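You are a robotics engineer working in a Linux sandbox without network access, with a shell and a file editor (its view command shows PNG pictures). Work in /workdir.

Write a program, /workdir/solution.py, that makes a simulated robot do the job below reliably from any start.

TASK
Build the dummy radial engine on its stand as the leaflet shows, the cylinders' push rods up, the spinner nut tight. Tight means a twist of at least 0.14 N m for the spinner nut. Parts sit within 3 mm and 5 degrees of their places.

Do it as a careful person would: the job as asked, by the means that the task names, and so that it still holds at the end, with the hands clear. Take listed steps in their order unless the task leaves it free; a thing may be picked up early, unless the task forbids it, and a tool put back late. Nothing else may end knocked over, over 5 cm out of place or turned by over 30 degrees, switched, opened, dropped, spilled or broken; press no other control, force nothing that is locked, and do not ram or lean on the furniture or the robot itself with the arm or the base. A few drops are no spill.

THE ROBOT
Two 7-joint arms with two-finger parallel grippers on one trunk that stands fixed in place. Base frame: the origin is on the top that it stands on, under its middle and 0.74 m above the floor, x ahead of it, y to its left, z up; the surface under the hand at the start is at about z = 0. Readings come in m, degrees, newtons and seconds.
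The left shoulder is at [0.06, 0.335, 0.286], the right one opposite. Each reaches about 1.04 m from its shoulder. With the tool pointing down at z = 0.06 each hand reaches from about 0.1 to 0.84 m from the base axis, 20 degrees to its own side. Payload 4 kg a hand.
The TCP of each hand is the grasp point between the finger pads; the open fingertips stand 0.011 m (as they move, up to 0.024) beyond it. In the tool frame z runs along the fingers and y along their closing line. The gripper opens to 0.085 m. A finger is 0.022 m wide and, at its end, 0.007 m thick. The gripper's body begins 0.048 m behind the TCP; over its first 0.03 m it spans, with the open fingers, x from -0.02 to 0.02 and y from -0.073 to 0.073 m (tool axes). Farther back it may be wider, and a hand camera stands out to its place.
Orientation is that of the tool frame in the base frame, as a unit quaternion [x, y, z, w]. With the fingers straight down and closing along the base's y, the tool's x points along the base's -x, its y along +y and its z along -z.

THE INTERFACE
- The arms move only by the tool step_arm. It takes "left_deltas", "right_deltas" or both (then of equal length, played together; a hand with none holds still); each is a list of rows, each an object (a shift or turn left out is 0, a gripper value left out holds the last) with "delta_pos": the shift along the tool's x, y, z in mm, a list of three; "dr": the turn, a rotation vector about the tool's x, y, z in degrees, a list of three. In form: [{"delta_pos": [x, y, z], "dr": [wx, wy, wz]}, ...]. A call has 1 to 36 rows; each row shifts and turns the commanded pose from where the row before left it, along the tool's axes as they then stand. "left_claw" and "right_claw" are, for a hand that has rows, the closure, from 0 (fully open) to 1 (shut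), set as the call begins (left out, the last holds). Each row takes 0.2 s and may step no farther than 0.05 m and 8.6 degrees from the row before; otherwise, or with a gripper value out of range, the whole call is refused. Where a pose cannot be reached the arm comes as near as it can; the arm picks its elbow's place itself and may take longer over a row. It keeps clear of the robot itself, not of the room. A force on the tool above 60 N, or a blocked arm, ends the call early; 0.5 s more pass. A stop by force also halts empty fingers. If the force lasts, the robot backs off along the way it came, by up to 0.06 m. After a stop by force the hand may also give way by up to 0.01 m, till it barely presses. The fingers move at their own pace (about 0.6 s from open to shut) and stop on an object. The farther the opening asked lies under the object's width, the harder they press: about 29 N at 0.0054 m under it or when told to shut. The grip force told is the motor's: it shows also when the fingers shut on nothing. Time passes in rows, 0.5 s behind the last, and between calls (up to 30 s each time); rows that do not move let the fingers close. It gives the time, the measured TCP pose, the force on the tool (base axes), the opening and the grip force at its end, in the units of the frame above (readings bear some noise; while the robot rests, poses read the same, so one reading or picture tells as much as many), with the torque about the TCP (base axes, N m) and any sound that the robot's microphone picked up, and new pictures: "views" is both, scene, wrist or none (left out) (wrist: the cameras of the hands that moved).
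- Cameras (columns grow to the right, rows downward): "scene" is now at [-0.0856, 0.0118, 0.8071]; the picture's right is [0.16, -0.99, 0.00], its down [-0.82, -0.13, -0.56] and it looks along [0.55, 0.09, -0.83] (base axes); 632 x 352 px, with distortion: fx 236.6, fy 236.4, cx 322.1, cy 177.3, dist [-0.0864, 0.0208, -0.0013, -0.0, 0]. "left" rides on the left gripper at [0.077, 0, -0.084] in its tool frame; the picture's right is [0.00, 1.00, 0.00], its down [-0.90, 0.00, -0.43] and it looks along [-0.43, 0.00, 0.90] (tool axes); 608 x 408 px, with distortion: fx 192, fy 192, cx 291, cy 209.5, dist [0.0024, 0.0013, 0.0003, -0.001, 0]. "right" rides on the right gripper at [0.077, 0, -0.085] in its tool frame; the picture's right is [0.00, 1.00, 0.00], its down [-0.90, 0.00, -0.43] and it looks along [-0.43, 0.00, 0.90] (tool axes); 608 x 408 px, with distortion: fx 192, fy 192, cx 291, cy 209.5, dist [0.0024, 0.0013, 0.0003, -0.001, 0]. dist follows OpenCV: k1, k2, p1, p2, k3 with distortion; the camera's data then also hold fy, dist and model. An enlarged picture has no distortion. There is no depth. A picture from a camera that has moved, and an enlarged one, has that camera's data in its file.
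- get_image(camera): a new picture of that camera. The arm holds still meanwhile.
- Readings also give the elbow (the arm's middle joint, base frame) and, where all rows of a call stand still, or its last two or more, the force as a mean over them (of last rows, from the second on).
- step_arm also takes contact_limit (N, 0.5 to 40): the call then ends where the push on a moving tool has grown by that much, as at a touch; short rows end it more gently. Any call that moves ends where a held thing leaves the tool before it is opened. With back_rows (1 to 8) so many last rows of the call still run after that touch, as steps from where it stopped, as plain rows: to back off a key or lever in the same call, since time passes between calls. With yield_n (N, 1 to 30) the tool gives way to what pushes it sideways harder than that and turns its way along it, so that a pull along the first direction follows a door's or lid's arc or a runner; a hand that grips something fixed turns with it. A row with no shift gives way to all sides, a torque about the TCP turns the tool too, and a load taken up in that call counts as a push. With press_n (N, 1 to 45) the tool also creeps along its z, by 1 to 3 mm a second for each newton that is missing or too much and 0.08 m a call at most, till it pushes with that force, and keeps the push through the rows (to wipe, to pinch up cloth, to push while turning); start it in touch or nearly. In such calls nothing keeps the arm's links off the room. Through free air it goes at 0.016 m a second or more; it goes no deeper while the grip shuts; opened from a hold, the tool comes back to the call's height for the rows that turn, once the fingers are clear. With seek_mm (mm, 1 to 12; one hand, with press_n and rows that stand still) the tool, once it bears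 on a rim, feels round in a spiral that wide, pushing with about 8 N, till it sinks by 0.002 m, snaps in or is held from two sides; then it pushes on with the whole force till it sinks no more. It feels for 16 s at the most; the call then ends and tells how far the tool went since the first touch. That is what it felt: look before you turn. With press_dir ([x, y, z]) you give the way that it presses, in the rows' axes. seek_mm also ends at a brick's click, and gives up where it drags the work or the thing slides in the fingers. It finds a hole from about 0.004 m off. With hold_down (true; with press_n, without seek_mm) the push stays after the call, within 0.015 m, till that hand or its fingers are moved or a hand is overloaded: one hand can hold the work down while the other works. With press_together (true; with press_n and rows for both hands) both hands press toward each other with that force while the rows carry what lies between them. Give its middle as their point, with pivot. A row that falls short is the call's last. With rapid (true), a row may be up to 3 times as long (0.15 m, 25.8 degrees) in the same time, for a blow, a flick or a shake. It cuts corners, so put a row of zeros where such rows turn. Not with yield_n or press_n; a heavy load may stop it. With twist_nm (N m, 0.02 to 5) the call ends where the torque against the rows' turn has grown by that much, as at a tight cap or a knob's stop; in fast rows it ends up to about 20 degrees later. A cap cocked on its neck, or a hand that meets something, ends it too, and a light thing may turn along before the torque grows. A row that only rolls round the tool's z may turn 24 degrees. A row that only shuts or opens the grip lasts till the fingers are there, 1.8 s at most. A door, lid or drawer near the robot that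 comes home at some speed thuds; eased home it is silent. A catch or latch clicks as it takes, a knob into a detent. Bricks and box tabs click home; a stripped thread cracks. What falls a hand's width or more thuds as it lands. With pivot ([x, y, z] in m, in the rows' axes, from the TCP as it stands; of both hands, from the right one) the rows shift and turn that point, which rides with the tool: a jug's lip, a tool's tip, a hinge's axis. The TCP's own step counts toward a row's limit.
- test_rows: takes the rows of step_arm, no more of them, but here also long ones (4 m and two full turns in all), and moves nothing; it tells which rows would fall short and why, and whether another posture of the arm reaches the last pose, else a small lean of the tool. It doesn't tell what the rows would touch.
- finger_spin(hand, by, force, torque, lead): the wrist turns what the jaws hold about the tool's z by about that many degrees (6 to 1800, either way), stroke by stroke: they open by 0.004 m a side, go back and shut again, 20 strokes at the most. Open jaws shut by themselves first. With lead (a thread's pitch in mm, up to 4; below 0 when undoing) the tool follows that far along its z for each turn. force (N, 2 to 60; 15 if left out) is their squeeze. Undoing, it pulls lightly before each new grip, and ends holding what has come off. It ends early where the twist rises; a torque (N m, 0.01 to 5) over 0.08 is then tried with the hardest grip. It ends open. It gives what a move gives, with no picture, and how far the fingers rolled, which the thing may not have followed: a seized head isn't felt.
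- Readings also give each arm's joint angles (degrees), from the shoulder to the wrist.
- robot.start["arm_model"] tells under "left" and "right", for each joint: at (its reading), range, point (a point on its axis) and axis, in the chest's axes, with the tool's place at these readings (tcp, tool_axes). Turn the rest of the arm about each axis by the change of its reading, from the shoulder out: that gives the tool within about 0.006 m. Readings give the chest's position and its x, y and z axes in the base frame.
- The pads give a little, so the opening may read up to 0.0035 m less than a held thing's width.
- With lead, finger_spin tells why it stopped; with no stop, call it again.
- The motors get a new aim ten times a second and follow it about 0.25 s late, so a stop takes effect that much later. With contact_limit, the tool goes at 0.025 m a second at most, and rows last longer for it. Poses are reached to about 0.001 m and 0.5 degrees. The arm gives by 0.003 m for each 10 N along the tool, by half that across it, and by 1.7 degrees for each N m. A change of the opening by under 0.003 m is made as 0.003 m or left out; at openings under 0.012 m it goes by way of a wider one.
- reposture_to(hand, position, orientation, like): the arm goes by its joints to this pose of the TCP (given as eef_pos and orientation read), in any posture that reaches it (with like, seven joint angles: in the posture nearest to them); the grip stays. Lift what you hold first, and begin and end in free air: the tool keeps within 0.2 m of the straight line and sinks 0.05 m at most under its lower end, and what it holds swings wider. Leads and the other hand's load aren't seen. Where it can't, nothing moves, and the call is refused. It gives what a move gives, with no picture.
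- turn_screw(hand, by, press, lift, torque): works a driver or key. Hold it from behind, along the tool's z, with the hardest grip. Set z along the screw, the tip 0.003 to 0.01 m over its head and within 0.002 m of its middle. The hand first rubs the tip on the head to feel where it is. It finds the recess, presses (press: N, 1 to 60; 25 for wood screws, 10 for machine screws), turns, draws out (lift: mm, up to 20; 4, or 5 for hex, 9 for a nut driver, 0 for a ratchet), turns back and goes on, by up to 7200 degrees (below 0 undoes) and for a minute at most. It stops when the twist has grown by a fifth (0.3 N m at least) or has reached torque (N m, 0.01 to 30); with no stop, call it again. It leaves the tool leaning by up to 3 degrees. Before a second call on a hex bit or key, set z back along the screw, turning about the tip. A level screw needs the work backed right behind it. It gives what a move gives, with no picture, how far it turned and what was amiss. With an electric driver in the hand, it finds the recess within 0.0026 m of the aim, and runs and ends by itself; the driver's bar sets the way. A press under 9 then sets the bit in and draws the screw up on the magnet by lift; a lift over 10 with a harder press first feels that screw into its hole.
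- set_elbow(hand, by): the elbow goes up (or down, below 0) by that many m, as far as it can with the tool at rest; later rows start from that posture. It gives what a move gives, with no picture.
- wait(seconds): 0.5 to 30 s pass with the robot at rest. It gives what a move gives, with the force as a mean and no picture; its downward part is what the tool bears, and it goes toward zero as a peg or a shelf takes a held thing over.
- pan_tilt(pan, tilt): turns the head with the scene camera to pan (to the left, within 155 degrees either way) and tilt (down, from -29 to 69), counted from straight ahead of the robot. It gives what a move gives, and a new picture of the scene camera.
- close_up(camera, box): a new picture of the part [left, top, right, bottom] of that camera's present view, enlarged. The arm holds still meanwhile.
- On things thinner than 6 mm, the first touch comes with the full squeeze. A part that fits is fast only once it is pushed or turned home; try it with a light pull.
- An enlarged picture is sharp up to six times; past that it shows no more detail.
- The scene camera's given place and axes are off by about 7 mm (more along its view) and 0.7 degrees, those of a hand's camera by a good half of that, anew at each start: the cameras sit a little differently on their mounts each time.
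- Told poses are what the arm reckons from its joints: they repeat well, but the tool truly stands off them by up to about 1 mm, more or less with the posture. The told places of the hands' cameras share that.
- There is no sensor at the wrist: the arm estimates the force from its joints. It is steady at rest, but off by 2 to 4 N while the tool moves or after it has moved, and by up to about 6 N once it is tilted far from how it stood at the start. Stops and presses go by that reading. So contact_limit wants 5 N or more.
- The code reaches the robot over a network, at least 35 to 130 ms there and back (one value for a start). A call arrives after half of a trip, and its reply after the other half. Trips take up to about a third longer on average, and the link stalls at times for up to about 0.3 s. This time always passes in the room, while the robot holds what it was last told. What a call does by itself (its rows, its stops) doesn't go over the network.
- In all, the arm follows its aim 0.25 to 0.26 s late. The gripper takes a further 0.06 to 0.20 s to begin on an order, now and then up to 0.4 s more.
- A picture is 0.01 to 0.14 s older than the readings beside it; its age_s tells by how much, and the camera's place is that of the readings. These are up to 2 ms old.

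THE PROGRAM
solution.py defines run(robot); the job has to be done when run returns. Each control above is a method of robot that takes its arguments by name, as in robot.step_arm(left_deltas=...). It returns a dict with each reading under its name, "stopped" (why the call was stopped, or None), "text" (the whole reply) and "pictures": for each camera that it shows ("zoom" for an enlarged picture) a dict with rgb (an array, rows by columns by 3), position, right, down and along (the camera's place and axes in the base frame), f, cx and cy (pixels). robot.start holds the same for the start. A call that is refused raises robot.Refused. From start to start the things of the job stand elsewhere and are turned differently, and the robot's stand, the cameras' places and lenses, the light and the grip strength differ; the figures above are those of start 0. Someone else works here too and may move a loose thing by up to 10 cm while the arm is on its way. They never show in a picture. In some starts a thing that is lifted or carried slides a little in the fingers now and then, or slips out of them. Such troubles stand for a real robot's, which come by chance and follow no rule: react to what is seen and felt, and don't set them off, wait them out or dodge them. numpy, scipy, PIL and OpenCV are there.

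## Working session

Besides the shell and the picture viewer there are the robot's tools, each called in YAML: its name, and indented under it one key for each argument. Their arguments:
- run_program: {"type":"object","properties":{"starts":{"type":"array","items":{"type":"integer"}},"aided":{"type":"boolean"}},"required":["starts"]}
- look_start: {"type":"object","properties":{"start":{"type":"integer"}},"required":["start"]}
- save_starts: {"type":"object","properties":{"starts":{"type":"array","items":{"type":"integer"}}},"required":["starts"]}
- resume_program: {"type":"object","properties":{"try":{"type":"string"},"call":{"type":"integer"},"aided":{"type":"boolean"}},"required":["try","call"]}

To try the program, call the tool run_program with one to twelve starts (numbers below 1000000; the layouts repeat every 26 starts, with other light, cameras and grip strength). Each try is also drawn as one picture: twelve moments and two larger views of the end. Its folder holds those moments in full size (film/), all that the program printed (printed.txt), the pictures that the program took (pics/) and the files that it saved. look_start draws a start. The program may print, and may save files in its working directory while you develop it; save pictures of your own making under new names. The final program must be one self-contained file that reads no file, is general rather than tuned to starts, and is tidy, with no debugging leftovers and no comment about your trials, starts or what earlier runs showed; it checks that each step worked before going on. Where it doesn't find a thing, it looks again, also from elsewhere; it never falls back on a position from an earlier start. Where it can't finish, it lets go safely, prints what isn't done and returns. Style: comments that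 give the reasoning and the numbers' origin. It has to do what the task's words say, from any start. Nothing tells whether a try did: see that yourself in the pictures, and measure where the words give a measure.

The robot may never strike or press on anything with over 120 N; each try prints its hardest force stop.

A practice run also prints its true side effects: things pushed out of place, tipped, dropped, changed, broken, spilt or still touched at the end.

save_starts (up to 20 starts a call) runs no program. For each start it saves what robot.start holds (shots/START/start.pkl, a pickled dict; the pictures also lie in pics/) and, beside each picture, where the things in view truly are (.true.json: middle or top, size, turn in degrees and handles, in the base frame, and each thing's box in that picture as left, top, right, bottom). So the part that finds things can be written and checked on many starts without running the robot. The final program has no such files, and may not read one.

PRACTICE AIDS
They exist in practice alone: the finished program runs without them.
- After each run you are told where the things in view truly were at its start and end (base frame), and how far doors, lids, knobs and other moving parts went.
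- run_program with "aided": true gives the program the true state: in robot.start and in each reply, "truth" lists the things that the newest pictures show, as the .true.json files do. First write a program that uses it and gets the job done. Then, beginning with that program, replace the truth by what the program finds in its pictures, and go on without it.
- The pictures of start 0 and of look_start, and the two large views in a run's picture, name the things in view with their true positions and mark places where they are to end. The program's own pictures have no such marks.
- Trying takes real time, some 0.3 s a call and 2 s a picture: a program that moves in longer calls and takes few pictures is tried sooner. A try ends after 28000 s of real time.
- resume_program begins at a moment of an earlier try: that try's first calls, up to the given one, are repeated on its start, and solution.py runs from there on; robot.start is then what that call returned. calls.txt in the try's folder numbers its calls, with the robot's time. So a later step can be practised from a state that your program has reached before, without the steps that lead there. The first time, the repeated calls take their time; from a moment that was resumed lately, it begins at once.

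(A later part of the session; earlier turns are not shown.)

```bash
cd /workdir && cat src/h_job.py
```

```text
# ---------------------------------------------------------------- the job

NUT_TORQUE = 0.25           # N m: the 0.14 asked for, and the 0.1 by which the wrist's reading may err
NUT_PITCH = 1.25            # mm, an M8 thread


class Job:
    def __init__(self, cell):
        self.cell, self.room, self.bench = cell, cell.room, Bench(cell)
        self.planner = Planner(self.bench)
        self.builder = self.planner.builder
        self.calibrated = []
        self.upset = False          # whether a step was broken off, so that the hands may be anywhere

    def prepare(self):
        """Take stock before building, while the table round the stand is open to view."""
        self.call_up(self.builder)
        for _ in islice(self.looks(), 3):
            if self.bench.complete():
                break

    def call_up(self, arm):
        """Send the other arm out of the way; calibrate this one's camera before its first work."""
        for other in self.cell.arms:
            if other is not arm:
                other.park()
        if arm in self.calibrated:
            return
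        engine = self.bench.engine_shape()
        if arm is self.builder:
            stand = arm.calibrate(engine, self.room.stand)
            # The stand's middle line runs through the slot that points at the wall.
            self.room.stand = min((stand @ about('z', k * 360 / 7) for k in range(7)),
                                  key=lambda pose: heading_change(pose, self.room.table @ about('z', 90)))
        else:
            with suppress(Setback):         # fetching gets by with the camera's told place
                arm.calibrate(engine, self.room.stand)
        self.calibrated.append(arm)

    # ---- finding

    def look_at(self, place, distance, again=None):
        """Survey a place from as nearly above as an arm can get."""
        for arm in sorted(self.cell.arms, key=lambda arm: arm is not self.builder):
            turns = sorted(range(0, 360, 30), key=lambda turn: -about('z', turn)[:3, 0] @ arm.pose[:3, 0])
            poses = (arm.pose_to_see(place * [1, 1, 0], distance * farther, turn, lean)
                     for farther, lean in ((1, 25), (1, 5), (1.05, 45), (1.15, -15)) for turn in turns)
            pose = next((pose for pose in poses if len(arm.postures_for([pose]))), None)
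            if pose is not None:
                self.call_up(arm)
                arm.travel([pose])
                if not self.bench.things and not self.bench.fitted:
                    self.bench.refine_leaflet(arm.look())
                return self.bench.survey(arm, place, 1.3 * distance, again)

    def look_with_head(self):
        for arm in self.cell.arms:
            arm.park()
        self.cell.head.align(self.bench.engine_shape(), self.room.stand)
        self.bench.survey(self.cell.head, self.room.stand[:3, 3], 0.62)

    def look_at_strangers(self):
        """What could not be told from afar may be a part that lies in shadow or askew."""
        places = [place for place, outline in self.bench.strangers if self.room.from_stand(place) < 0.5
                  and np.ptp(outline, axis=0).max() < 2.6 * self.bench.due.shape.radius + 0.02]
        for place in sorted(places, key=self.room.from_stand)[:4]:
            if not self.bench.complete():
                self.look_at(place, 0.24)

    def look_closer(self):
        """Make sure of the doubtful things, for as long as a part is missing."""
        for thing in [thing for thing in self.bench.things if not thing.sure]:
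            if thing in self.bench.things and not self.bench.complete():
                with suppress(Setback):
                    self.look_at(thing.middle, 0.24, thing)

    def looks(self):
        """Look for parts from one place after another, yielding after each."""
        stand = self.room.stand[:3, 3]
        looks = [partial(self.look_at, stand, 0.48), self.look_with_head, self.look_at_strangers]
        for aside in (0.3, -0.1), (-0.3, -0.1), (0, -0.2), (0.4, 0.25), (-0.4, 0.25):
            looks += [partial(self.look_at, stand + self.room.table[:3, :2] @ aside, 0.45)]
        for look in looks + [self.look_at_strangers]:
            with suppress(Setback):
                look()
            self.look_closer()
            yield

    def choose(self):
        self.look_closer()
        for _ in chain([None], self.looks()):
            if plan := self.planner.clear_rim() or self.planner.plan(self.bench.loose(self.bench.due)):
                return plan
        raise Unfinished(f'no {self.bench.due.name} can be found and reached')

    # ---- picking up and setting down

    def approach(self):
        """Bring a hand over a part, and look again from there, till plan and sight agree."""
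        plan = self.choose()
        for _ in range(4):
            arm, thing = plan.arm, plan.thing
            log_plan(plan)  # DEV
            self.call_up(arm)
            arm.travel(plan.way)
            arm.set_fingers(plan.grasp.span + plan.play)
            self.bench.survey(arm, thing.middle, 0.14, again=thing)
            plan = self.planner.plan([new for new in self.bench.loose(thing.kind) if norm(new.middle - thing.middle) < 0.03])
            if plan and plan.arm is arm and arm.is_near(plan.way[0]) and arm.can_glide(plan.way):
                return plan
            plan = plan or self.choose()
        raise Setback(f'the {thing.kind.name} cannot be made out from close by')

    def pick_up(self, plan):
        arm, thing, grasp, (_, tool, *way_out) = plan.arm, plan.thing, plan.grasp, plan.way
        if abs(arm.opening - grasp.span - plan.play) > 3 * MM:
            arm.set_fingers(grasp.span + plan.play)
        thing.sure = False          # if the fingers miss it, it has to be looked at anew
        arm.glide(tool @ shift(z=-0.045))
        if not arm.glide(tool, contact_limit=7) and norm((arm.aim - tool)[:3, 3]) > 2 * MM:
            raise Setback(f'the fingers met something beside the {thing.kind.name}')
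        arm.set_fingers(0)
        st(arm, 'shut')  # DEV
        # The pads give by up to 3.5 mm; a part that is taken aslant may turn in them and get narrower still.
        if not -(10 if plan.fetch else 4) * MM < arm.opening - grasp.span < 4 * MM:
            raise Setback(f'the fingers missed the {thing.kind.name}')
        self.bench.things.remove(thing)
        arm.load, arm.held, arm.plan = thing.kind, inv(grasp.tool), plan
        for pose in way_out:
            arm.glide(pose)

    def measure_load(self, arm):
        """Find the part's pose in the fingers, and tell whether that worked.

        They centre it, but it may sit off along them. A true fit has a merit over 1.1, a wrong one about 0.6.
        """
        kind, shape = arm.load, arm.load.shape
        view = arm.look(apply(arm.aim @ arm.held, shape.middle), 0.15 if kind is CYLINDER else 0.11)
        expected, axes = view.tool @ arm.held, about('z', heading(view.tool[:3, 1]) - 90)
        leeway = (1, 0.3, 0.3, 0.2, 1 if kind in (CYLINDER, PROPELLER) else 0.3,
                  {CYLINDER: 0.5, PROPELLER: 2}.get(kind, 0))
        fits = []
        for along in np.arange(-12, 12.1, 1.5) * MM:
            pose, share = view.refine(shape, frame(along * axes[:3, 0]) @ expected, leeway, axes, (8, 5, 3, 3))
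            off = norm((pose - expected)[:3, 3]) / MM
            fits += [(merit + share - 0.02 * off, pose) for merit, _ in view.search(shape, [pose], 0)]
        merit, pose = max(fits, key=lambda fit: fit[0], default=(0, expected))
        log_held(arm, view, expected, pose, merit)  # DEV
        if merit > 0.9:
            arm.held = inv(view.tool) @ pose
        return merit > 0.9

    def let_go(self, arm, play=8 * MM):
        arm.load = None
        arm.set_fingers(arm.opening + play)
        arm.glide(arm.aim @ shift(z=-0.07))

    def set_down(self, plan):
        arm, kind, (pose, way) = plan.arm, plan.thing.kind, plan.goal
        arm.travel(way)
        arm.glide(shift(z=0.035) @ way[1])
        known = self.measure_load(arm)
        if arm.glide(shift(z=0.006) @ pose @ inv(arm.held), contact_limit=8):
            arm.glide(shift(z=-2 * MM) @ pose @ inv(arm.held), contact_limit=5)
        st(arm, 'set down')  # DEV
        if known and self.height_over(arm, pose) > 0.012:
            raise Setback(f'something lies where the {kind.name} was to be put down')
        self.bench.things.append(Thing(kind, pose, 2, sure=known))
        self.let_go(arm, 12 * MM)

    # ---- fitting

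    @staticmethod
    def height_over(arm, seat):
        return (arm.pose @ arm.held - seat)[2, 3]

    def slide_into_slot(self, arm, seat):
        """The flanges leave 0.6 mm on each side of the wall, so they go in one after the other.

        The larger, outer one passes the wall's top with room to spare and is then drawn against
        the wall, which puts the inner one clear of it.
        """
        for out, up in np.array([(1.5, 26), (1.5, 22), (-0.5, 22), (-0.5, 17), (0, 3), (0, -2)]) * MM:
            arm.glide(seat @ shift(out, 0, up) @ inv(arm.held), contact_limit=8)
            if self.height_over(arm, seat) > max(up, 2 * MM) + 2 * MM:
                return False
        return True

    def lower_onto_shaft(self, arm, seat):
        """The shaft's tip guides a hole that is within 1 mm; beyond that the hand feels for it."""
        kind = arm.load
        on_tip = SHAFT_TOP - kind.seat
        # The fingertips reach below the thin washer, so it is let go a little above its seat.
        # The nut comes to rest on the thread, 5 mm under the tip.
        end = {WASHER: 5 * MM, NUT: on_tip - 8 * MM}.get(kind, -2 * MM)
        arm.glide(shift(z=on_tip + 4 * MM) @ seat @ inv(arm.held))
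        arm.glide(shift(z=end) @ seat @ inv(arm.held), contact_limit=6 if kind is NUT else 8)
        entry = (COVER.shape.top + COVER.seat - RING.seat) if kind is RING else on_tip      # the ring meets the cover's boss
        if self.height_over(arm, seat) > entry - 2.5 * MM:
            st(arm, 'rim')  # DEV
            arm.press_down([{'delta_pos': [0, 0, 0]}] * 3, 9, seek_mm=4)
            log('seek', self.cell.reading['text'][:300])  # DEV
        if self.height_over(arm, seat) > entry - 2.5 * MM:
            return False
        for _ in range(2 * (kind is not NUT)):          # friction on the shaft may pass for the seat
            if (height := self.height_over(arm, seat)) > end + 4 * MM:
                arm.glide(shift(z=end - height) @ arm.aim, contact_limit=8)
        return kind is NUT or self.height_over(arm, seat) < end + 5.5 * MM

    def screw_down(self, arm, seat):
        """Start the nut under a light push, run it down, and prove it tight with a second try."""
        for _ in range(NUT_START // 50):
            arm.press_down([{'dr': [0, 0, 10]}] * 5, 5)
        arm.load, firm = None, 0
        for _ in range(8):
            arm.command('finger_spin', None, hand=arm.side, by=1080, force=15, torque=NUT_TORQUE, lead=NUT_PITCH)
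            reply = self.cell.reading
            log('spin', round(self.height_over(arm, seat) / MM, 1), reply['stopped'], reply.get('fingers rolled'))  # DEV
            if reply['stopped'] and 'twist' not in reply['stopped']:
                break
            firm = firm + 1 if reply['stopped'] else 0
            if firm >= 2 and abs(reply['fingers rolled']) < 15:
                return True
        return False

    def is_seated(self, arm, part):
        shape = part.kind.shape
        view = arm.look(part.middle, 0.15)
        view.screens += self.bench.engine()
        pose, share = view.refine(shape, part.pose, (1, 1, 1, 1, 1, 2))
        log_fitted(view, part, pose, share)  # DEV
        return share > 0.45 and norm((pose - part.pose)[:3, 3]) < 2.5 * MM and heading_change(pose, part.pose) < 4

    def fit(self, plan):
        arm, kind, (seat, way) = plan.arm, plan.thing.kind, plan.goal
        arm.travel(way)
        entry = 28 * MM if kind is CYLINDER else SHAFT_TOP - kind.seat + 8 * MM
        for _ in range(3):
            arm.glide(shift(z=entry) @ seat @ inv(arm.held))
            if not self.measure_load(arm):
                raise Setback(f'the {kind.name} sits askew in the fingers')
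            went_in = self.slide_into_slot(arm, seat) if kind is CYLINDER else self.lower_onto_shaft(arm, seat)
            log('depth', fmt(inv(seat) @ arm.pose @ arm.held), arm.force, went_in)  # DEV
            if went_in:
                break
            arm.rise(entry - self.height_over(arm, seat))
        else:
            raise Setback(f'the {kind.name} does not go on')
        tight = kind is not NUT or self.screw_down(arm, seat)
        self.let_go(arm)
        part = Thing(kind, seat)
        seated = self.is_seated(arm, part)
        arm.rise(max(0.03, CARRY_HEIGHT + 0.01 - arm.aim[2, 3]))
        if not (seated or self.is_seated(arm, part)) or not tight:
            raise Unfinished(f'the {kind.name} is not home')
        self.bench.fitted.append(part)
        if kind is PROPELLER:
            self.room.posts.append((0.118, 0.125))

    # ---- the whole

    def recover(self):
        """After a setback: get the hands up, and put down what they still hold."""
        self.cell.call('wait', seconds=2)       # what fell comes to rest
        for arm in self.cell.arms:
            arm.aim = arm.pose
            if arm.load is None and arm.aim[2, 3] < 0.2 and 0.012 < arm.opening < 0.07:
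                arm.set_fingers(arm.opening + 8 * MM)
            if arm.aim[2, 3] < 0.2:
                arm.rise(min(0.1, 0.2 - arm.aim[2, 3]))
            if arm.load:
                plan = arm.plan
                plan.points = self.bench.obstacles()
                plan.goal = self.planner.way_to_spot(plan)
                if plan.goal is None:
                    raise Setback(f'there is no place to put the {arm.load.name} down')
                self.set_down(plan)
        self.upset = False

    def advance(self):
        """Move parts till one more sits on the engine."""
        self.planner.unrest = 0
        for _ in range(16):
            snapshot(self)  # DEV
            try:
                if self.upset:
                    self.recover()
                plan = self.approach()
                self.pick_up(plan)
                if not plan.fetch:
                    return self.fit(plan)
                self.set_down(plan)
            except Setback as setback:
                print(f'Setback: {setback}.')
                if isinstance(setback, Slip):
                    self.bench.things.append(Thing(setback.kind, setback.kind.lying(UPRIGHT, setback.place), sure=False))
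                self.upset = True
                self.planner.unrest += 10
        raise Unfinished(f'the {self.bench.due.name} could not be fitted')

    def build(self):
        self.prepare()
        for _ in STEPS:
            self.advance()

    def withdraw(self):
        with suppress(Setback):
            self.recover()
        for arm in self.cell.arms:
            with suppress(Setback):
                arm.park()


def run(robot):
    cell = Cell(robot)
    try:
        cell.room = survey_room(cell)
    except Setback as setback:
        print(f'Nothing is done: {setback}.')
        return
    job = Job(cell)
    try:
        job.build()
        print('The engine is built and its nut is tight.')
    except (Setback, Unfinished) as trouble:
        left = ', '.join(kind.name for kind in STEPS[len(job.bench.fitted):])
        print(f'Not finished: {trouble}. Still to be fitted: {left}.')
    job.withdraw()
```

```bash
cd /workdir && cat src/f_survey.py
```

```text
# ---------------------------------------------------------------- finding the stand, the table and the leaflet

def level_grid(height, cell=0.01, reach=1.3):
    """Points of a level plane all round the robot, as rows by columns by 3."""
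    steps = np.arange(-reach, reach, cell)
    return np.stack([*np.meshgrid(steps, steps), np.full((len(steps),) * 2, height)], -1)


def find_plate(views):
    """The middle of a red disc of the plate's size that has the table's green around it."""
    grid = level_grid(PLATE_HEIGHT, 5 * MM)
    radius = norm(level_grid(0, 5 * MM, 0.1301), axis=2)
    plate = (radius > 0.045) & (radius < PLATE_RADIUS)
    around = (radius > PLATE_RADIUS) & (radius < 0.13)

    def share(colour, kernel):
        seen = np.max([view.sample(view.colours[colour], grid) for view in views], axis=0)
        return cv2.filter2D(seen.astype(np.float32), -1, (kernel / kernel.sum()).astype(np.float32))

    merit = share('red', plate) * (0.5 + share('table', around)) - share('red', around)
    if merit.max() < 0.5:
        raise Setback('the stand is not in sight')
    return grid[np.unravel_index(merit.argmax(), merit.shape)]


def find_top(views):
    """Points of the green top, and the heading in which it is longest."""
    grid = level_grid(0)
    green = np.max([view.sample(view.colours['table'], grid) for view in views], axis=0).astype(np.uint8)
    green = cv2.morphologyEx(green, cv2.MORPH_OPEN, np.ones((5, 5), np.uint8))
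    _, labels, stats, _ = cv2.connectedComponentsWithStats(green)
    points = grid[(stats[labels, cv2.CC_STAT_AREA] > 300) & (green > 0)]        # patches of 3 dm2 and more
    if len(points) < 3000:
        raise Setback('the table is not in sight')
    return points, min(np.arange(0, 180, 0.5), key=lambda turn: np.ptp(points @ about('z', turn)[:3, 1]))


def find_leaflet(view, hidden, plate, along):
    """The leaflet stands along the table, a hand's length or two from the stand, and faces it."""
    mask = np.where(hidden, 0.5, ~view.colours['table'])
    found = []
    for facing in along, along + 180:
        for distance in 0.13, 0.25:
            pose = frame(plate * [1, 1, 0]) @ about('z', facing) @ shift(y=-distance)
            found += view.search(LEAFLET, [pose @ about('z', turn) for turn in range(-24, 25, 6)], 0.15, mask, 2)
    found = [better for _, pose in found
             for better in view.search(LEAFLET, [pose @ about('z', turn) for turn in range(-9, 10, 3)], 0.04, mask)]
    return max(found, key=lambda item: item[0], default=(0, None))


def room_in(cell, views):
    plate, (top, along) = find_plate(views), find_top(views)
    merit, leaflet = max((find_leaflet(view, cell.robot_in(view), plate, along) for view in views),
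                         key=lambda item: item[0])
    log('leaflet', round(merit, 2))  # DEV
    if merit < 0.6:
        raise Setback('the leaflet is not in sight')
    table = about('z', along if about('z', along)[:3, 1] @ leaflet[:3, 1] < 0 else along + 180)
    local = apply(inv(table), top)[:, :2]
    bounds = np.array([local.min(0), local.max(0)])
    # The wall rises from the top's rear edge. The arms stand clear of it, which bounds the head's error.
    bounds[1, 1] = max(bounds[1, 1], *(arm.chain.points[1] @ table[:3, 1] + 0.1 for arm in cell.arms))
    return Room(frame(plate) @ table @ about('z', 90), leaflet, table, bounds)


def survey_room(cell):
    """Look left and right of the arms; if that does not do, farther round and farther out as well."""
    views = [View(cell.head.lens)] + [cell.head.turn(pan, 62) for pan in (-40, 40)]
    with suppress(Setback):
        return room_in(cell, views)
    return room_in(cell, views + [cell.head.turn(pan, 45) for pan in (75, 25, -25, -75)])


# ---------------------------------------------------------------- finding the parts

class Thing:
    """A part, where it was last seen, how well the picture bore that out, and whether that is enough to go by."""

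    def __init__(self, kind, pose, merit=0.0, sure=True):
        self.kind, self.pose, self.merit, self.sure = kind, pose, merit, sure

    @property
    def middle(self):
        return apply(self.pose, self.kind.shape.middle)

    @property
    def upright(self):
        return self.pose[2, 2] > 0.95


def blobs(view, mask, least_area=120 * MM ** 2):
    """The patches of a mask that are big enough for a part: (mask, place on the table, size)."""
    closed = cv2.morphologyEx(mask.astype(np.uint8), cv2.MORPH_CLOSE, np.ones((3, 3), np.uint8))
    count, labels, stats, centres = cv2.connectedComponentsWithStats(closed)
    places, found = view.on_level(centres, 0.012), []
    thickness = cv2.distanceTransform(closed, cv2.DIST_L2, 3)
    for k in range(1, count):
        scale = view.scale(places[k])
        if stats[k, cv2.CC_STAT_AREA] > max(least_area * scale ** 2, 8) and thickness[labels == k].max() > 2.5 * MM * scale:
            found.append((labels == k, places[k], stats[k, 2:4].max() / scale))
    return found


def match(view, kind, rest, blob, place, reach):
    """The best fit of a part that rests so near a place: (how well it explains the blob, thing).

    A thing's merit adds up its edges' response, its silhouette's contrast and the share of edges
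    that agree. True parts reach 1.6 to 2.5, other things about 1.4.
    """
    shape, on_peg = kind.shape, kind is WASHER and rest[2, 3] > 0.01
    mask = view.colours['blue'] if on_peg else ~view.colours['table']
    is_round = kind not in (CYLINDER, PROPELLER) and abs(rest[2, 2]) > 0.95
    turns = [0] if is_round else range(0, 180, 3) if kind is PROPELLER else range(0, 360, 10)
    poses = [frame(place * [1, 1, 0]) @ about('z', turn) @ rest for turn in turns]
    fits = [(0, None)]
    for _, pose in view.search(shape, poses, reach, mask):
        pose, share = view.refine(shape, pose, (2, 2, 0, 0, 0, 0 if is_round else 5))
        body = view.silhouette(shape, pose) > 0
        explained = (body & blob).sum() / max(1, (mask & blob).sum())
        if explained > 0.2 and view.colours[kind.colour][body].sum() > 0.3 * view.standing_out(shape, pose).sum():
            fits += [(merit + share + min(explained, 0.9) - 0.2 * on_peg, Thing(kind, pose, merit + share))
                     for merit, _ in view.search(shape, [pose], 0, mask)]
    return max(fits, key=lambda fit: fit[0])


def identify(view, blob, kinds, hint=None):
    """The part and the pose that best explain a blob; None if nothing fits. hint: a thing seen there before."""
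    fits = [(0, None)]
    if hint and view.silhouette(hint.kind.shape, hint.pose)[blob].any():
        score, thing = match(view, hint.kind, frame(hint.middle * [-1, -1, 0]) @ hint.pose, blob, hint.middle, 0.01)
        # Where two looks agree, a poor view will do: from low down the flat faces mirror the table.
        if thing and hint.sure and norm(thing.middle - hint.middle) < 6 * MM:
            score, thing.merit = score + 0.2, thing.merit + 0.2
        fits.append((score, thing))
    for usual in True, False:
        for kind in kinds:
            colour = view.colours[kind.colour] & blob
            patches = blobs(view, colour, 80 * MM ** 2)
            if not patches or colour.sum() < 0.25 * blob.sum() * (kind is not WASHER):
                continue
            v, u = np.nonzero(colour)
            place, size = view.on_level([u.mean(), v.mean()], 0.012), max(patch[2] for patch in patches)
            reach = np.clip(abs(size / 2 - kind.shape.radius) + 6 * MM, 8 * MM + kind.shape.radius / 5, 0.05)
            for rest in kind.rests[:kind.usual] if usual else kind.rests[kind.usual:]:
                score, thing = match(view, kind, rest, blob, place, reach)
                # A part lies in an unusual way only after a fall, so that has to fit clearly better.
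                fits.append((score - 0.15 * (not usual), thing))
        if max(fit[0] for fit in fits) > 2.9:
            break
    RIVALS[:] = [(f[1].kind.name[:3], float(round(f[0], 2))) for f in sorted(fits, key=lambda item: -item[0])[:3] if f[1]]  # DEV
    thing = max(fits, key=lambda fit: fit[0])[1]
    return thing if thing and thing.merit > 1.5 else None


def grown(mask, pixels):
    return cv2.dilate(mask.astype(np.uint8), np.ones((2 * int(pixels) + 3,) * 2, np.uint8)) > 0


class Bench:
    """What lies on the table and what sits on the engine."""

    def __init__(self, cell):
        self.cell, self.room = cell, cell.room
        self.things, self.fitted = [], []
        self.peg = []               # the (shape, pose) of the washer's holder, once it has been seen
        self.strangers = []         # the (place, outline) of blobs that no part explains

    @property
    def due(self):
        return STEPS[len(self.fitted)]

    def loose(self, kind):
        return [thing for thing in self.things if thing.kind is kind and thing.sure]

    def complete(self):
        """Whether all parts that are still to be fitted have been found."""
        rest = STEPS[len(self.fitted):]
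        return all(len(self.loose(kind)) >= rest.count(kind) for kind in rest)

    def engine(self):
        return [(STAND, self.room.stand)] + [(part.kind.shape, part.pose) for part in self.fitted]

    def engine_shape(self):
        local = inv(self.room.stand)
        return Shape([apply(local @ pose, solid) for shape, pose in self.engine() for solid in shape.solids],
                     spacing=2.5 * MM)

    def obstacles(self, but=None):
        """Points on all that the hand must not touch."""
        items = [(thing.kind.shape, thing.pose) for thing in self.things if thing is not but]
        items += self.engine() + [(FOOT, self.room.stand)] + self.peg
        return np.vstack([apply(pose, shape.cloud) for shape, pose in items])

    def open_table(self, view):
        """The mask of the table's top as far as nothing but loose parts can hide it."""
        pixels = np.stack(np.meshgrid(*map(np.arange, view.size)), -1)
        green = view.colours['table'] & (self.room.inside_table(view.on_level(pixels, 0)) > -0.03)
        green, top = cv2.morphologyEx(green.astype(np.uint8), cv2.MORPH_OPEN, np.ones((5, 5), np.uint8)), view.blank()
        if green.any():
            cv2.fillConvexPoly(top, cv2.convexHull(cv2.findNonZero(green)), 1)
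        hidden = grown(top == 0, 1) | self.cell.robot_in(view)
        for shape, pose in self.engine() + [(FOOT, self.room.stand), (LEAFLET, self.room.leaflet)]:
            hidden |= grown(view.silhouette(shape, pose), (8 if shape is LEAFLET else 3) * MM * view.scale(pose[:3, 3]))
        return ~hidden

    def unexplained(self, view, open_table):
        """Blobs on the table that no known thing accounts for."""
        known = view.blank() > 0
        for shape, pose in self.peg:
            known |= grown(view.silhouette(shape, pose), 2) & ~view.colours['blue']
        for thing in self.things:
            known |= grown(view.silhouette(thing.kind.shape, thing.pose), 4 * MM * view.scale(thing.middle))
        return [blob for blob in blobs(view, open_table & ~view.colours['table'] & ~known) if blob[2] < 0.3]

    def survey(self, camera, around, radius, again=None):
        """Bring the things near a point up to date: forget those that are gone, identify what is new.

        again: a known thing that is to be made out anew.
        """
        whole = camera.look()
        open_table = self.open_table(whole)
        for thing in [thing for thing in self.things if norm(thing.middle - around) < radius]:
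            body = whole.silhouette(thing.kind.shape, thing.pose) > 0
            bare = (body & open_table & whole.colours['table']).sum() > 0.45 * body.sum()
            if thing is again or bare and whole.tool is not None:
                self.things.remove(thing)
                if thing is not again: log('gone', thing.kind.name, thing.middle.round(3))  # DEV
        queue = sorted((blob[1:] for blob in self.unexplained(whole, open_table) if norm(blob[1] - around) < radius),
                       key=lambda blob: norm(blob[0] - around))
        log_survey(self, whole, open_table, queue)  # DEV
        while queue:
            place, size = queue.pop(0)
            view = camera.look(place, max(0.16, 2 * size, 0.6 * norm(place - whole.eye)))
            self.read(view, place, around, radius, again)
            queue = [blob for blob in queue if not view.frames(*blob)]

    def read(self, view, target, around, radius, hint):
        """Identify the new blobs in a close-up; one of parts that touch falls apart in a second round."""
        open_table, tried = self.open_table(view), []
        view.screens.append((PLATE, self.room.stand))
        while fresh := [blob for blob in self.unexplained(view, open_table) if norm(blob[1] - around) < radius
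                        and (view.frames(*blob[1:]) or norm(blob[1] - target) < 0.03)
                        and all(norm(blob[1] - place) > 5 * MM for place in tried)]:
            blob, place, _ = min(fresh, key=lambda blob: norm(blob[1] - target))
            tried.append(place)
            thing = identify(view, blob, dict.fromkeys(STEPS[len(self.fitted):]), hint)
            log_found(view, blob, thing, hint)  # DEV
            self.strangers = [old for old in self.strangers if norm(old[0] - place) > 0.03]
            if thing is None:
                self.strangers.append((place, view.on_level(np.argwhere(blob)[::10, ::-1], 0.012)))
                continue
            # Only a hand's camera is exact, and a half hidden part may pass for another with a merit up to 1.9.
            aimed_at = hint is not None and norm(thing.middle - hint.middle) < 0.03
            thing.sure = view.tool is not None and (thing.merit > 1.9 or aimed_at)
            same = [old for old in self.things if norm(old.middle - thing.middle) < 0.024]
            if thing.sure or not any(old.sure for old in same):
                self.things = [old for old in self.things if old not in same] + [thing]
            if thing.sure and thing.kind is WASHER and thing.pose[2, 3] > 0.01:
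                self.peg = [(PEG, frame(thing.pose[:3, 3] * [1, 1, 0]))]

    def refine_leaflet(self, view):
        """A calibrated hand camera places the leaflet better than the head does."""
        mask = np.where(self.cell.robot_in(view), 0.5, ~view.colours['table'])
        poses = [self.room.leaflet @ about('z', turn) for turn in range(-4, 5)]
        for merit, pose in view.search(LEAFLET, poses, 0.04, mask, keep=1):
            log('leaflet', round(merit, 2), fmt(inv(self.room.leaflet) @ pose))  # DEV
            if merit > 0.9:
                self.room.leaflet = pose
```

```bash
cd /workdir && cat src/b_shapes.py
```

```text
# ---------------------------------------------------------------- models of the things
# All sizes are in mm and were measured by triangulation from close-ups of the kit.

def box(xs, ys, zs):
    return np.array([[x, y, z] for x in xs for y in ys for z in zs]) * MM


def lathe(*profile, sides=40):
    """Corners of a body of revolution about z, from (radius, height) pairs."""
    a = np.arange(sides) * 2 * np.pi / sides
    return np.vstack([np.column_stack([r * np.cos(a), r * np.sin(a), np.full(sides, z)])
                      for r, z in profile]) * MM


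def rounded_box(xs, ys, zs, radius):
    ball = lathe(*[(radius * np.cos(a), radius * np.sin(a)) for a in np.linspace(-90, 90, 9) * DEG],
                 sides=16)
    core = box(*[(low + radius, high - radius) for low, high in (xs, ys, zs)])
    return (core[:, None] + ball).reshape(-1, 3)


class Shape:
    """Convex solids and the edges that a camera can see on them.

    rims are further circles about z as (radius, height, +1 or -1 for the side they face): the
    mouths of holes and seams, which convex solids cannot have. A polished shape mirrors what is around it.
    """

    def __init__(self, solids, rims=(), spacing=1.5 * MM, polished=False):
        self.hulls, self.rims, self.spacing = [ConvexHull(corners) for corners in solids], rims, spacing
        self.polished = polished
        self.solids = [hull.points[hull.vertices] for hull in self.hulls]
        # The sides of each solid's bounding box count as faces too: that keeps gap() tight at sharp edges.
        sides = np.vstack([np.eye(3), -np.eye(3)])
        boxes = [np.column_stack([sides, -(solid @ sides.T).max(0)]) for solid in self.solids]
        self.planes = [np.unique(np.vstack([hull.equations, bounds]).round(6), axis=0)
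                       for hull, bounds in zip(self.hulls, boxes)]
        corners = np.vstack(self.solids)
        self.middle, self.top = (corners.min(0) + corners.max(0)) / 2, corners[:, 2].max()
        self.radius = norm(corners - self.middle, axis=1).max()

    @cached_property
    def edges(self):
        """Points along all edges, their tangents and the normals of the two faces that meet there."""
        rows = [self._edges_of(k, hull) for k, hull in enumerate(self.hulls)]
        for radius, height, side in self.rims:
            rim = lathe((radius, height), sides=max(24, int(2 * np.pi * radius * MM / self.spacing)))
            tangent = np.cross(UP, rim) / (radius * MM)
            rows.append(np.hstack([rim, tangent, np.tile(side * UP, (len(rim), 1)), 0 * rim]))
        return np.split(np.vstack(rows), 4, axis=1)

    @cached_property
    def cloud(self):
        """Points all over the shape, about 3 mm apart."""
        points = self.edges[0]
        return points[np.unique((points / (3 * MM)).round(), axis=0, return_index=True)[1]]

    def _edges_of(self, index, hull):
        rows, normals = [], hull.equations[:, :3]
        for i, (triangle, neighbours) in enumerate(zip(hull.simplices, hull.neighbors)):
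            for corner, j in enumerate(neighbours):
                if i < j and normals[i] @ normals[j] < 0.9999:
                    a, b = hull.points[np.delete(triangle, corner)]
                    count = max(1, round(norm(b - a) / self.spacing))
                    rest = np.r_[(b - a) / norm(b - a), normals[i], normals[j]]
                    rows += [np.r_[a + (b - a) * (k + 0.5) / count, rest] for k in range(count)]
        rows = np.array(rows)
        for k, planes in enumerate(self.planes):
            if k != index:
                rows = rows[(rows[:, :3] @ planes[:, :3].T + planes[:, 3]).max(1) > 0.02 * MM]
        return rows

    def hides(self, eye, points):
        """Which points this shape hides from the eye (both in the shape's frame)."""
        rays = points - eye
        end = 1 - 0.3 * MM / norm(rays, axis=1)
        hidden = np.zeros(len(points), bool)
        for planes in self.planes:
            rate = rays @ planes[:, :3].T + 1e-12
            at = -(planes[:, :3] @ eye + planes[:, 3] + 0.03 * MM) / rate
            enter, leave = np.where(rate < 0, at, 0).max(1), np.where(rate > 0, at, 1).min(1)
            hidden |= enter < np.minimum(leave, end)
        return hidden

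    def edges_seen(self, eye):
        """Points and tangents of the outline and of the creases (over 30 degrees) in sight."""
        points, tangents, face_a, face_b = self.edges
        front_a, front_b = (((eye - points) * face).sum(1) > 0 for face in (face_a, face_b))
        crease = (face_a * face_b).sum(1) < 0.85
        index = np.flatnonzero((front_a != front_b) | (front_a & crease))
        index = index[~self.hides(eye, points[index])]
        return points[index], tangents[index]

    def gap(self, points):
        """A lower bound of the points' distance from the shape; negative inside it."""
        return np.min([(points @ planes[:, :3].T + planes[:, 3]).max(-1) for planes in self.planes], axis=0)


def fingertip(opening):
    """How far the fingertips stand beyond the TCP; they swing on links 57.5 mm long."""
    return np.sqrt((57.5 * MM) ** 2 - (opening / 2 - 5.7 * MM) ** 2) - 33 * MM


def hand_shape(opening, camera=True):
    """Both fingers, the gripper's body and its camera, in the tool frame."""
    half, tip = opening / 2 / MM, fingertip(opening) / MM
    finger = np.vstack([box((-x, x), (half, y), (z,)) for x, y, z in
                        ((11, half + 8, tip), (11, half + 13, tip - 4), (20, half + 32, tip - 45),
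                         (20, 69, -75), (20, 69, -95))])
    solids = [finger, finger * [1, -1, 1], box((-22, 22), (-45, 45), (-48, -200))]
    return Shape(solids + [box((-45, 100), (-55, 55), (-75, -200))] * camera)


def stand_shape():
    """Origin on the shaft's axis at the red plate's top, x through the middle of a slot.

    The crankcase is a heptagonal wall from 30 to 35 mm out and 24.5 mm high. Its slots are
    14.7 mm wide, chamfered at the mouth, and end 6 mm over the plate.
    """
    mitre = np.tan(np.pi / 7)
    solids = [lathe((92, -4), (92, 0), sides=96), lathe((4, 0), (4, 91.8), (3, 96), sides=24)]
    for k in range(7):
        for side in (1, -1):
            post = [[r, side * t, z] for r in (30, 35.1) for t, z in
                    ((7.35, 0), (7.35, 23.15), (8.7, 24.5), (r * mitre, 24.5), (r * mitre, 0))]
            solids.append(apply(about('z', k * 360 / 7), np.array(post) * MM))
        solids.append(apply(about('z', k * 360 / 7), box((30, 35.1), (-7.35, 7.35), (0, 6))))
    return Shape(solids, spacing=2.5 * MM)


def cylinder_shape():
    """Origin in the neck between the two flanges, x toward the head, the push rods on top."""
    rod = apply(ON_ITS_SIDE, lathe((1, 0), sides=12))
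    solids = [box((-5.55, -3.15), (-9.9, 9.9), (-9.7, 9.7)),
              box((3.2, 5.75), (-12.85, 12.85), (-12.7, 12.7)),
              apply(ON_ITS_SIDE, lathe((7, -3.15), (7, 3.2), sides=24)),
              apply(ON_ITS_SIDE, lathe((12.6, 5.75), (12.6, 46.5), sides=24))]
    for side in (1, -1):
        solids.append(rounded_box((44.75, 57.65), (2.8, 11.15), (5.4, 18.1), 2.5) * [1, side, 1])
        ends = np.array([[8.7, side * 4.2, 14.2], [44.75, side * 6.6, 15.3]]) * MM
        solids.append(np.vstack([rod + end for end in ends]))
    return Shape(solids)


def disc(radius, height, chamfer):
    return lathe((radius - chamfer, 0), (radius, chamfer), (radius, height - chamfer),
                 (radius - chamfer, height))


def bored_disc(radius, height, polished=False):
    return Shape([disc(radius, height, 0.4)], [(4.2, height, 1), (4.2, 0, -1)], polished=polished)


def ring_shape():
    """Put together from wedges, so that the table shows through it."""
    profile = (16.5, 0), (21, 0), (23, 2), (23, 8), (21, 10), (16.5, 10), (15.4, 8.9), (15.4, 1.1)
    corners = lathe(*profile, sides=24).reshape(len(profile), 24, 3)
    return Shape([corners[:, [k - 1, k]].reshape(-1, 3) for k in range(24)])


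def cover_shape():
    return Shape([lathe((34.5, 0), (34.5, 4), sides=64), lathe((28.4, 4), (24, 14)),
                  lathe((15, 14), (15, 28.8), (13.8, 30))], [(4.2, 30, 1), (4.2, 0, -1)])


def propeller_shape():
    """The hub, and the blades along x as flat outlines at half its height."""
    outline = ((12, 5.5), (45, 11.5), (65, 12), (90, 9), (108, 5), (114, 1))
    blade = np.array([[r, side * half, z] for r, half in outline
                      for side in (1, -1) for z in (5.9, 6.1)]) * MM
    return Shape([disc(12, 12, 0.4), blade, blade * [-1, 1, 1]], [(4.2, 12, 1), (4.2, 0, -1)])


def nut_shape():
    """A fluted collar 15 mm high under a dome."""
    profile = ((13, 0), (13, 15), (12.4, 19.5), (10.4, 25), (7.6, 29), (4, 31.8), (1, 33))
    return Shape([lathe(*profile, sides=32)], [(4.2, 0, -1), (13.1, 15, 1), (13.1, 15, -1)], polished=True)


class Kind:
    """One kind of part.

    rests: the turns in which it can lie, the usual ones first; usual: how many those are.
    grips: ways to hold it for fitting, best first, as (a point on the tool's axis, the fingers'
        closing line, their span), all in the part's frame; spare_grips: ways only to move it.
    floor: how low the fingertips may reach beside it while it is upright.
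    seat: its height over the plate on the finished engine.
    """

    def __init__(self, name, shape, colour, floor, seat, rests, grips, spare_grips=(), usual=1):
        self.name, self.shape, self.colour, self.usual = name, shape, colour, usual
        self.floor, self.seat, self.grips, self.spare_grips = floor * MM, seat * MM, grips, list(spare_grips)
        self.rests = [frame(rest[:3, 3]) @ self.lying(rest) for rest in rests]
        # Spheres that enclose it; a long part takes a row of small ones.
        self.balls = ([(shape.middle, shape.radius)] if shape.radius < 0.05 else
                      [(shape.middle + [x, 0, 0], 0.022) for x in np.linspace(-0.1, 0.1, 7)])

    def lying(self, turn, place=(0, 0)):
        """The pose in which it is turned so and touches the table, with its middle over a place."""
        pose = frame(rotation=turn[:3, :3])
        lowest = apply(pose, np.vstack(self.shape.solids))[:, 2].min()
        return frame(np.r_[place[:2] - apply(pose, self.shape.middle)[:2], -lowest]) @ pose


def grip(point, line, span):
    return np.array(point) * MM, np.array(line), span * MM


def all_round(height, span):
    return [grip((0, 0, height), about('z', turn)[:3, 1], span) for turn in range(0, 360, 15)]


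def aslant(shape):
    """Grips between the two outermost corners along lines in the y-z plane."""
    corners = np.vstack(shape.solids)
    lines = [about('x', turn)[:3, 1] for turn in range(0, 360, 20) if turn % 180]
    return [((corners[(corners @ line).argmax()] + corners[(corners @ line).argmin()]) / 2, line, np.ptp(corners @ line))
            for line in lines]


UPRIGHT, PEG_HEIGHT = np.eye(4), 14 * MM
CYLINDER = Kind('cylinder', cylinder_shape(), 'grey', -8, 13.6,
                [UPRIGHT, about('x', 90), about('x', -90), about('x', 180) @ about('y', 6), about('y', -90)],
                [grip((x, 0, 0), (0, 1, 0), 25.5) for x in (24, 31, 17)],
                [grip((x, 0, 0), (0, -1, 0), 25.5) for x in (24, 31, 17, 10, 40)]
                + [grip((x, 0, 0), (0, 1, 0), 25.5) for x in (10, 40)]
                + [grip((26, 0, 5), (way, 0, 0), 63.2) for way in (1, -1)])
COVER = Kind('cover', cover_shape(), 'grey', 17, 24.5, [UPRIGHT, about('x', 180)], all_round(30, 30))
RING = Kind('ignition ring', ring_shape(), 'gold', 2, 38.5, [UPRIGHT], all_round(16, 46))
HUB = Kind('drive hub', bored_disc(13, 12, polished=True), 'grey', 2, 54.5, [UPRIGHT, ON_ITS_SIDE], all_round(15, 26))
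PROPELLER = Kind('propeller', propeller_shape(), 'wood', 2, 66.5, [UPRIGHT], all_round(16, 24)[::12],
                 [grip((side * x, 0, 10), (0, way, 0), span) for x, span in ((55, 23), (75, 22), (90, 19))
                  for side in (1, -1) for way in (1, -1)])
WASHER = Kind('washer', bored_disc(12, 4), 'blue', -3.5, 78.5, [shift(z=PEG_HEIGHT), UPRIGHT],
              all_round(11, 24), usual=2)
NUT = Kind('spinner nut', nut_shape(), 'grey', 3, 82.5, [ON_ITS_SIDE, about('y', 99), UPRIGHT], all_round(14, 26),
           aslant(nut_shape()), usual=3)
STEPS = [CYLINDER] * 7 + [COVER, RING, HUB, PROPELLER, WASHER, NUT]

STAND = stand_shape()
PLATE_HEIGHT, PLATE_RADIUS = 43 * MM, 92 * MM
WALL_TOP, SHAFT_TOP = 24.5 * MM, 96 * MM

PLATE = Shape(STAND.solids[:1])
FOOT = Shape([box((-66, 66), (-66, 66), (-43, -31))])       # the board under the plate
PEG = Shape([lathe((36, 0), (36, 5)), lathe((9, 5), (9, 14), (4, 22))])        # the washer's holder

# The leaflet is an A3 board that leans back on a prop; its origin is the middle of its lower edge and it faces +y.
LEAFLET = Shape([np.array([[x, y, z] for x in (-210, 210) for y, z in section]) * MM for section in
                 (((0, 0), (-151, 267), (-5, 0)), ((0, 0), (-103, 182), (-193, 0)))], spacing=10 * MM)
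```

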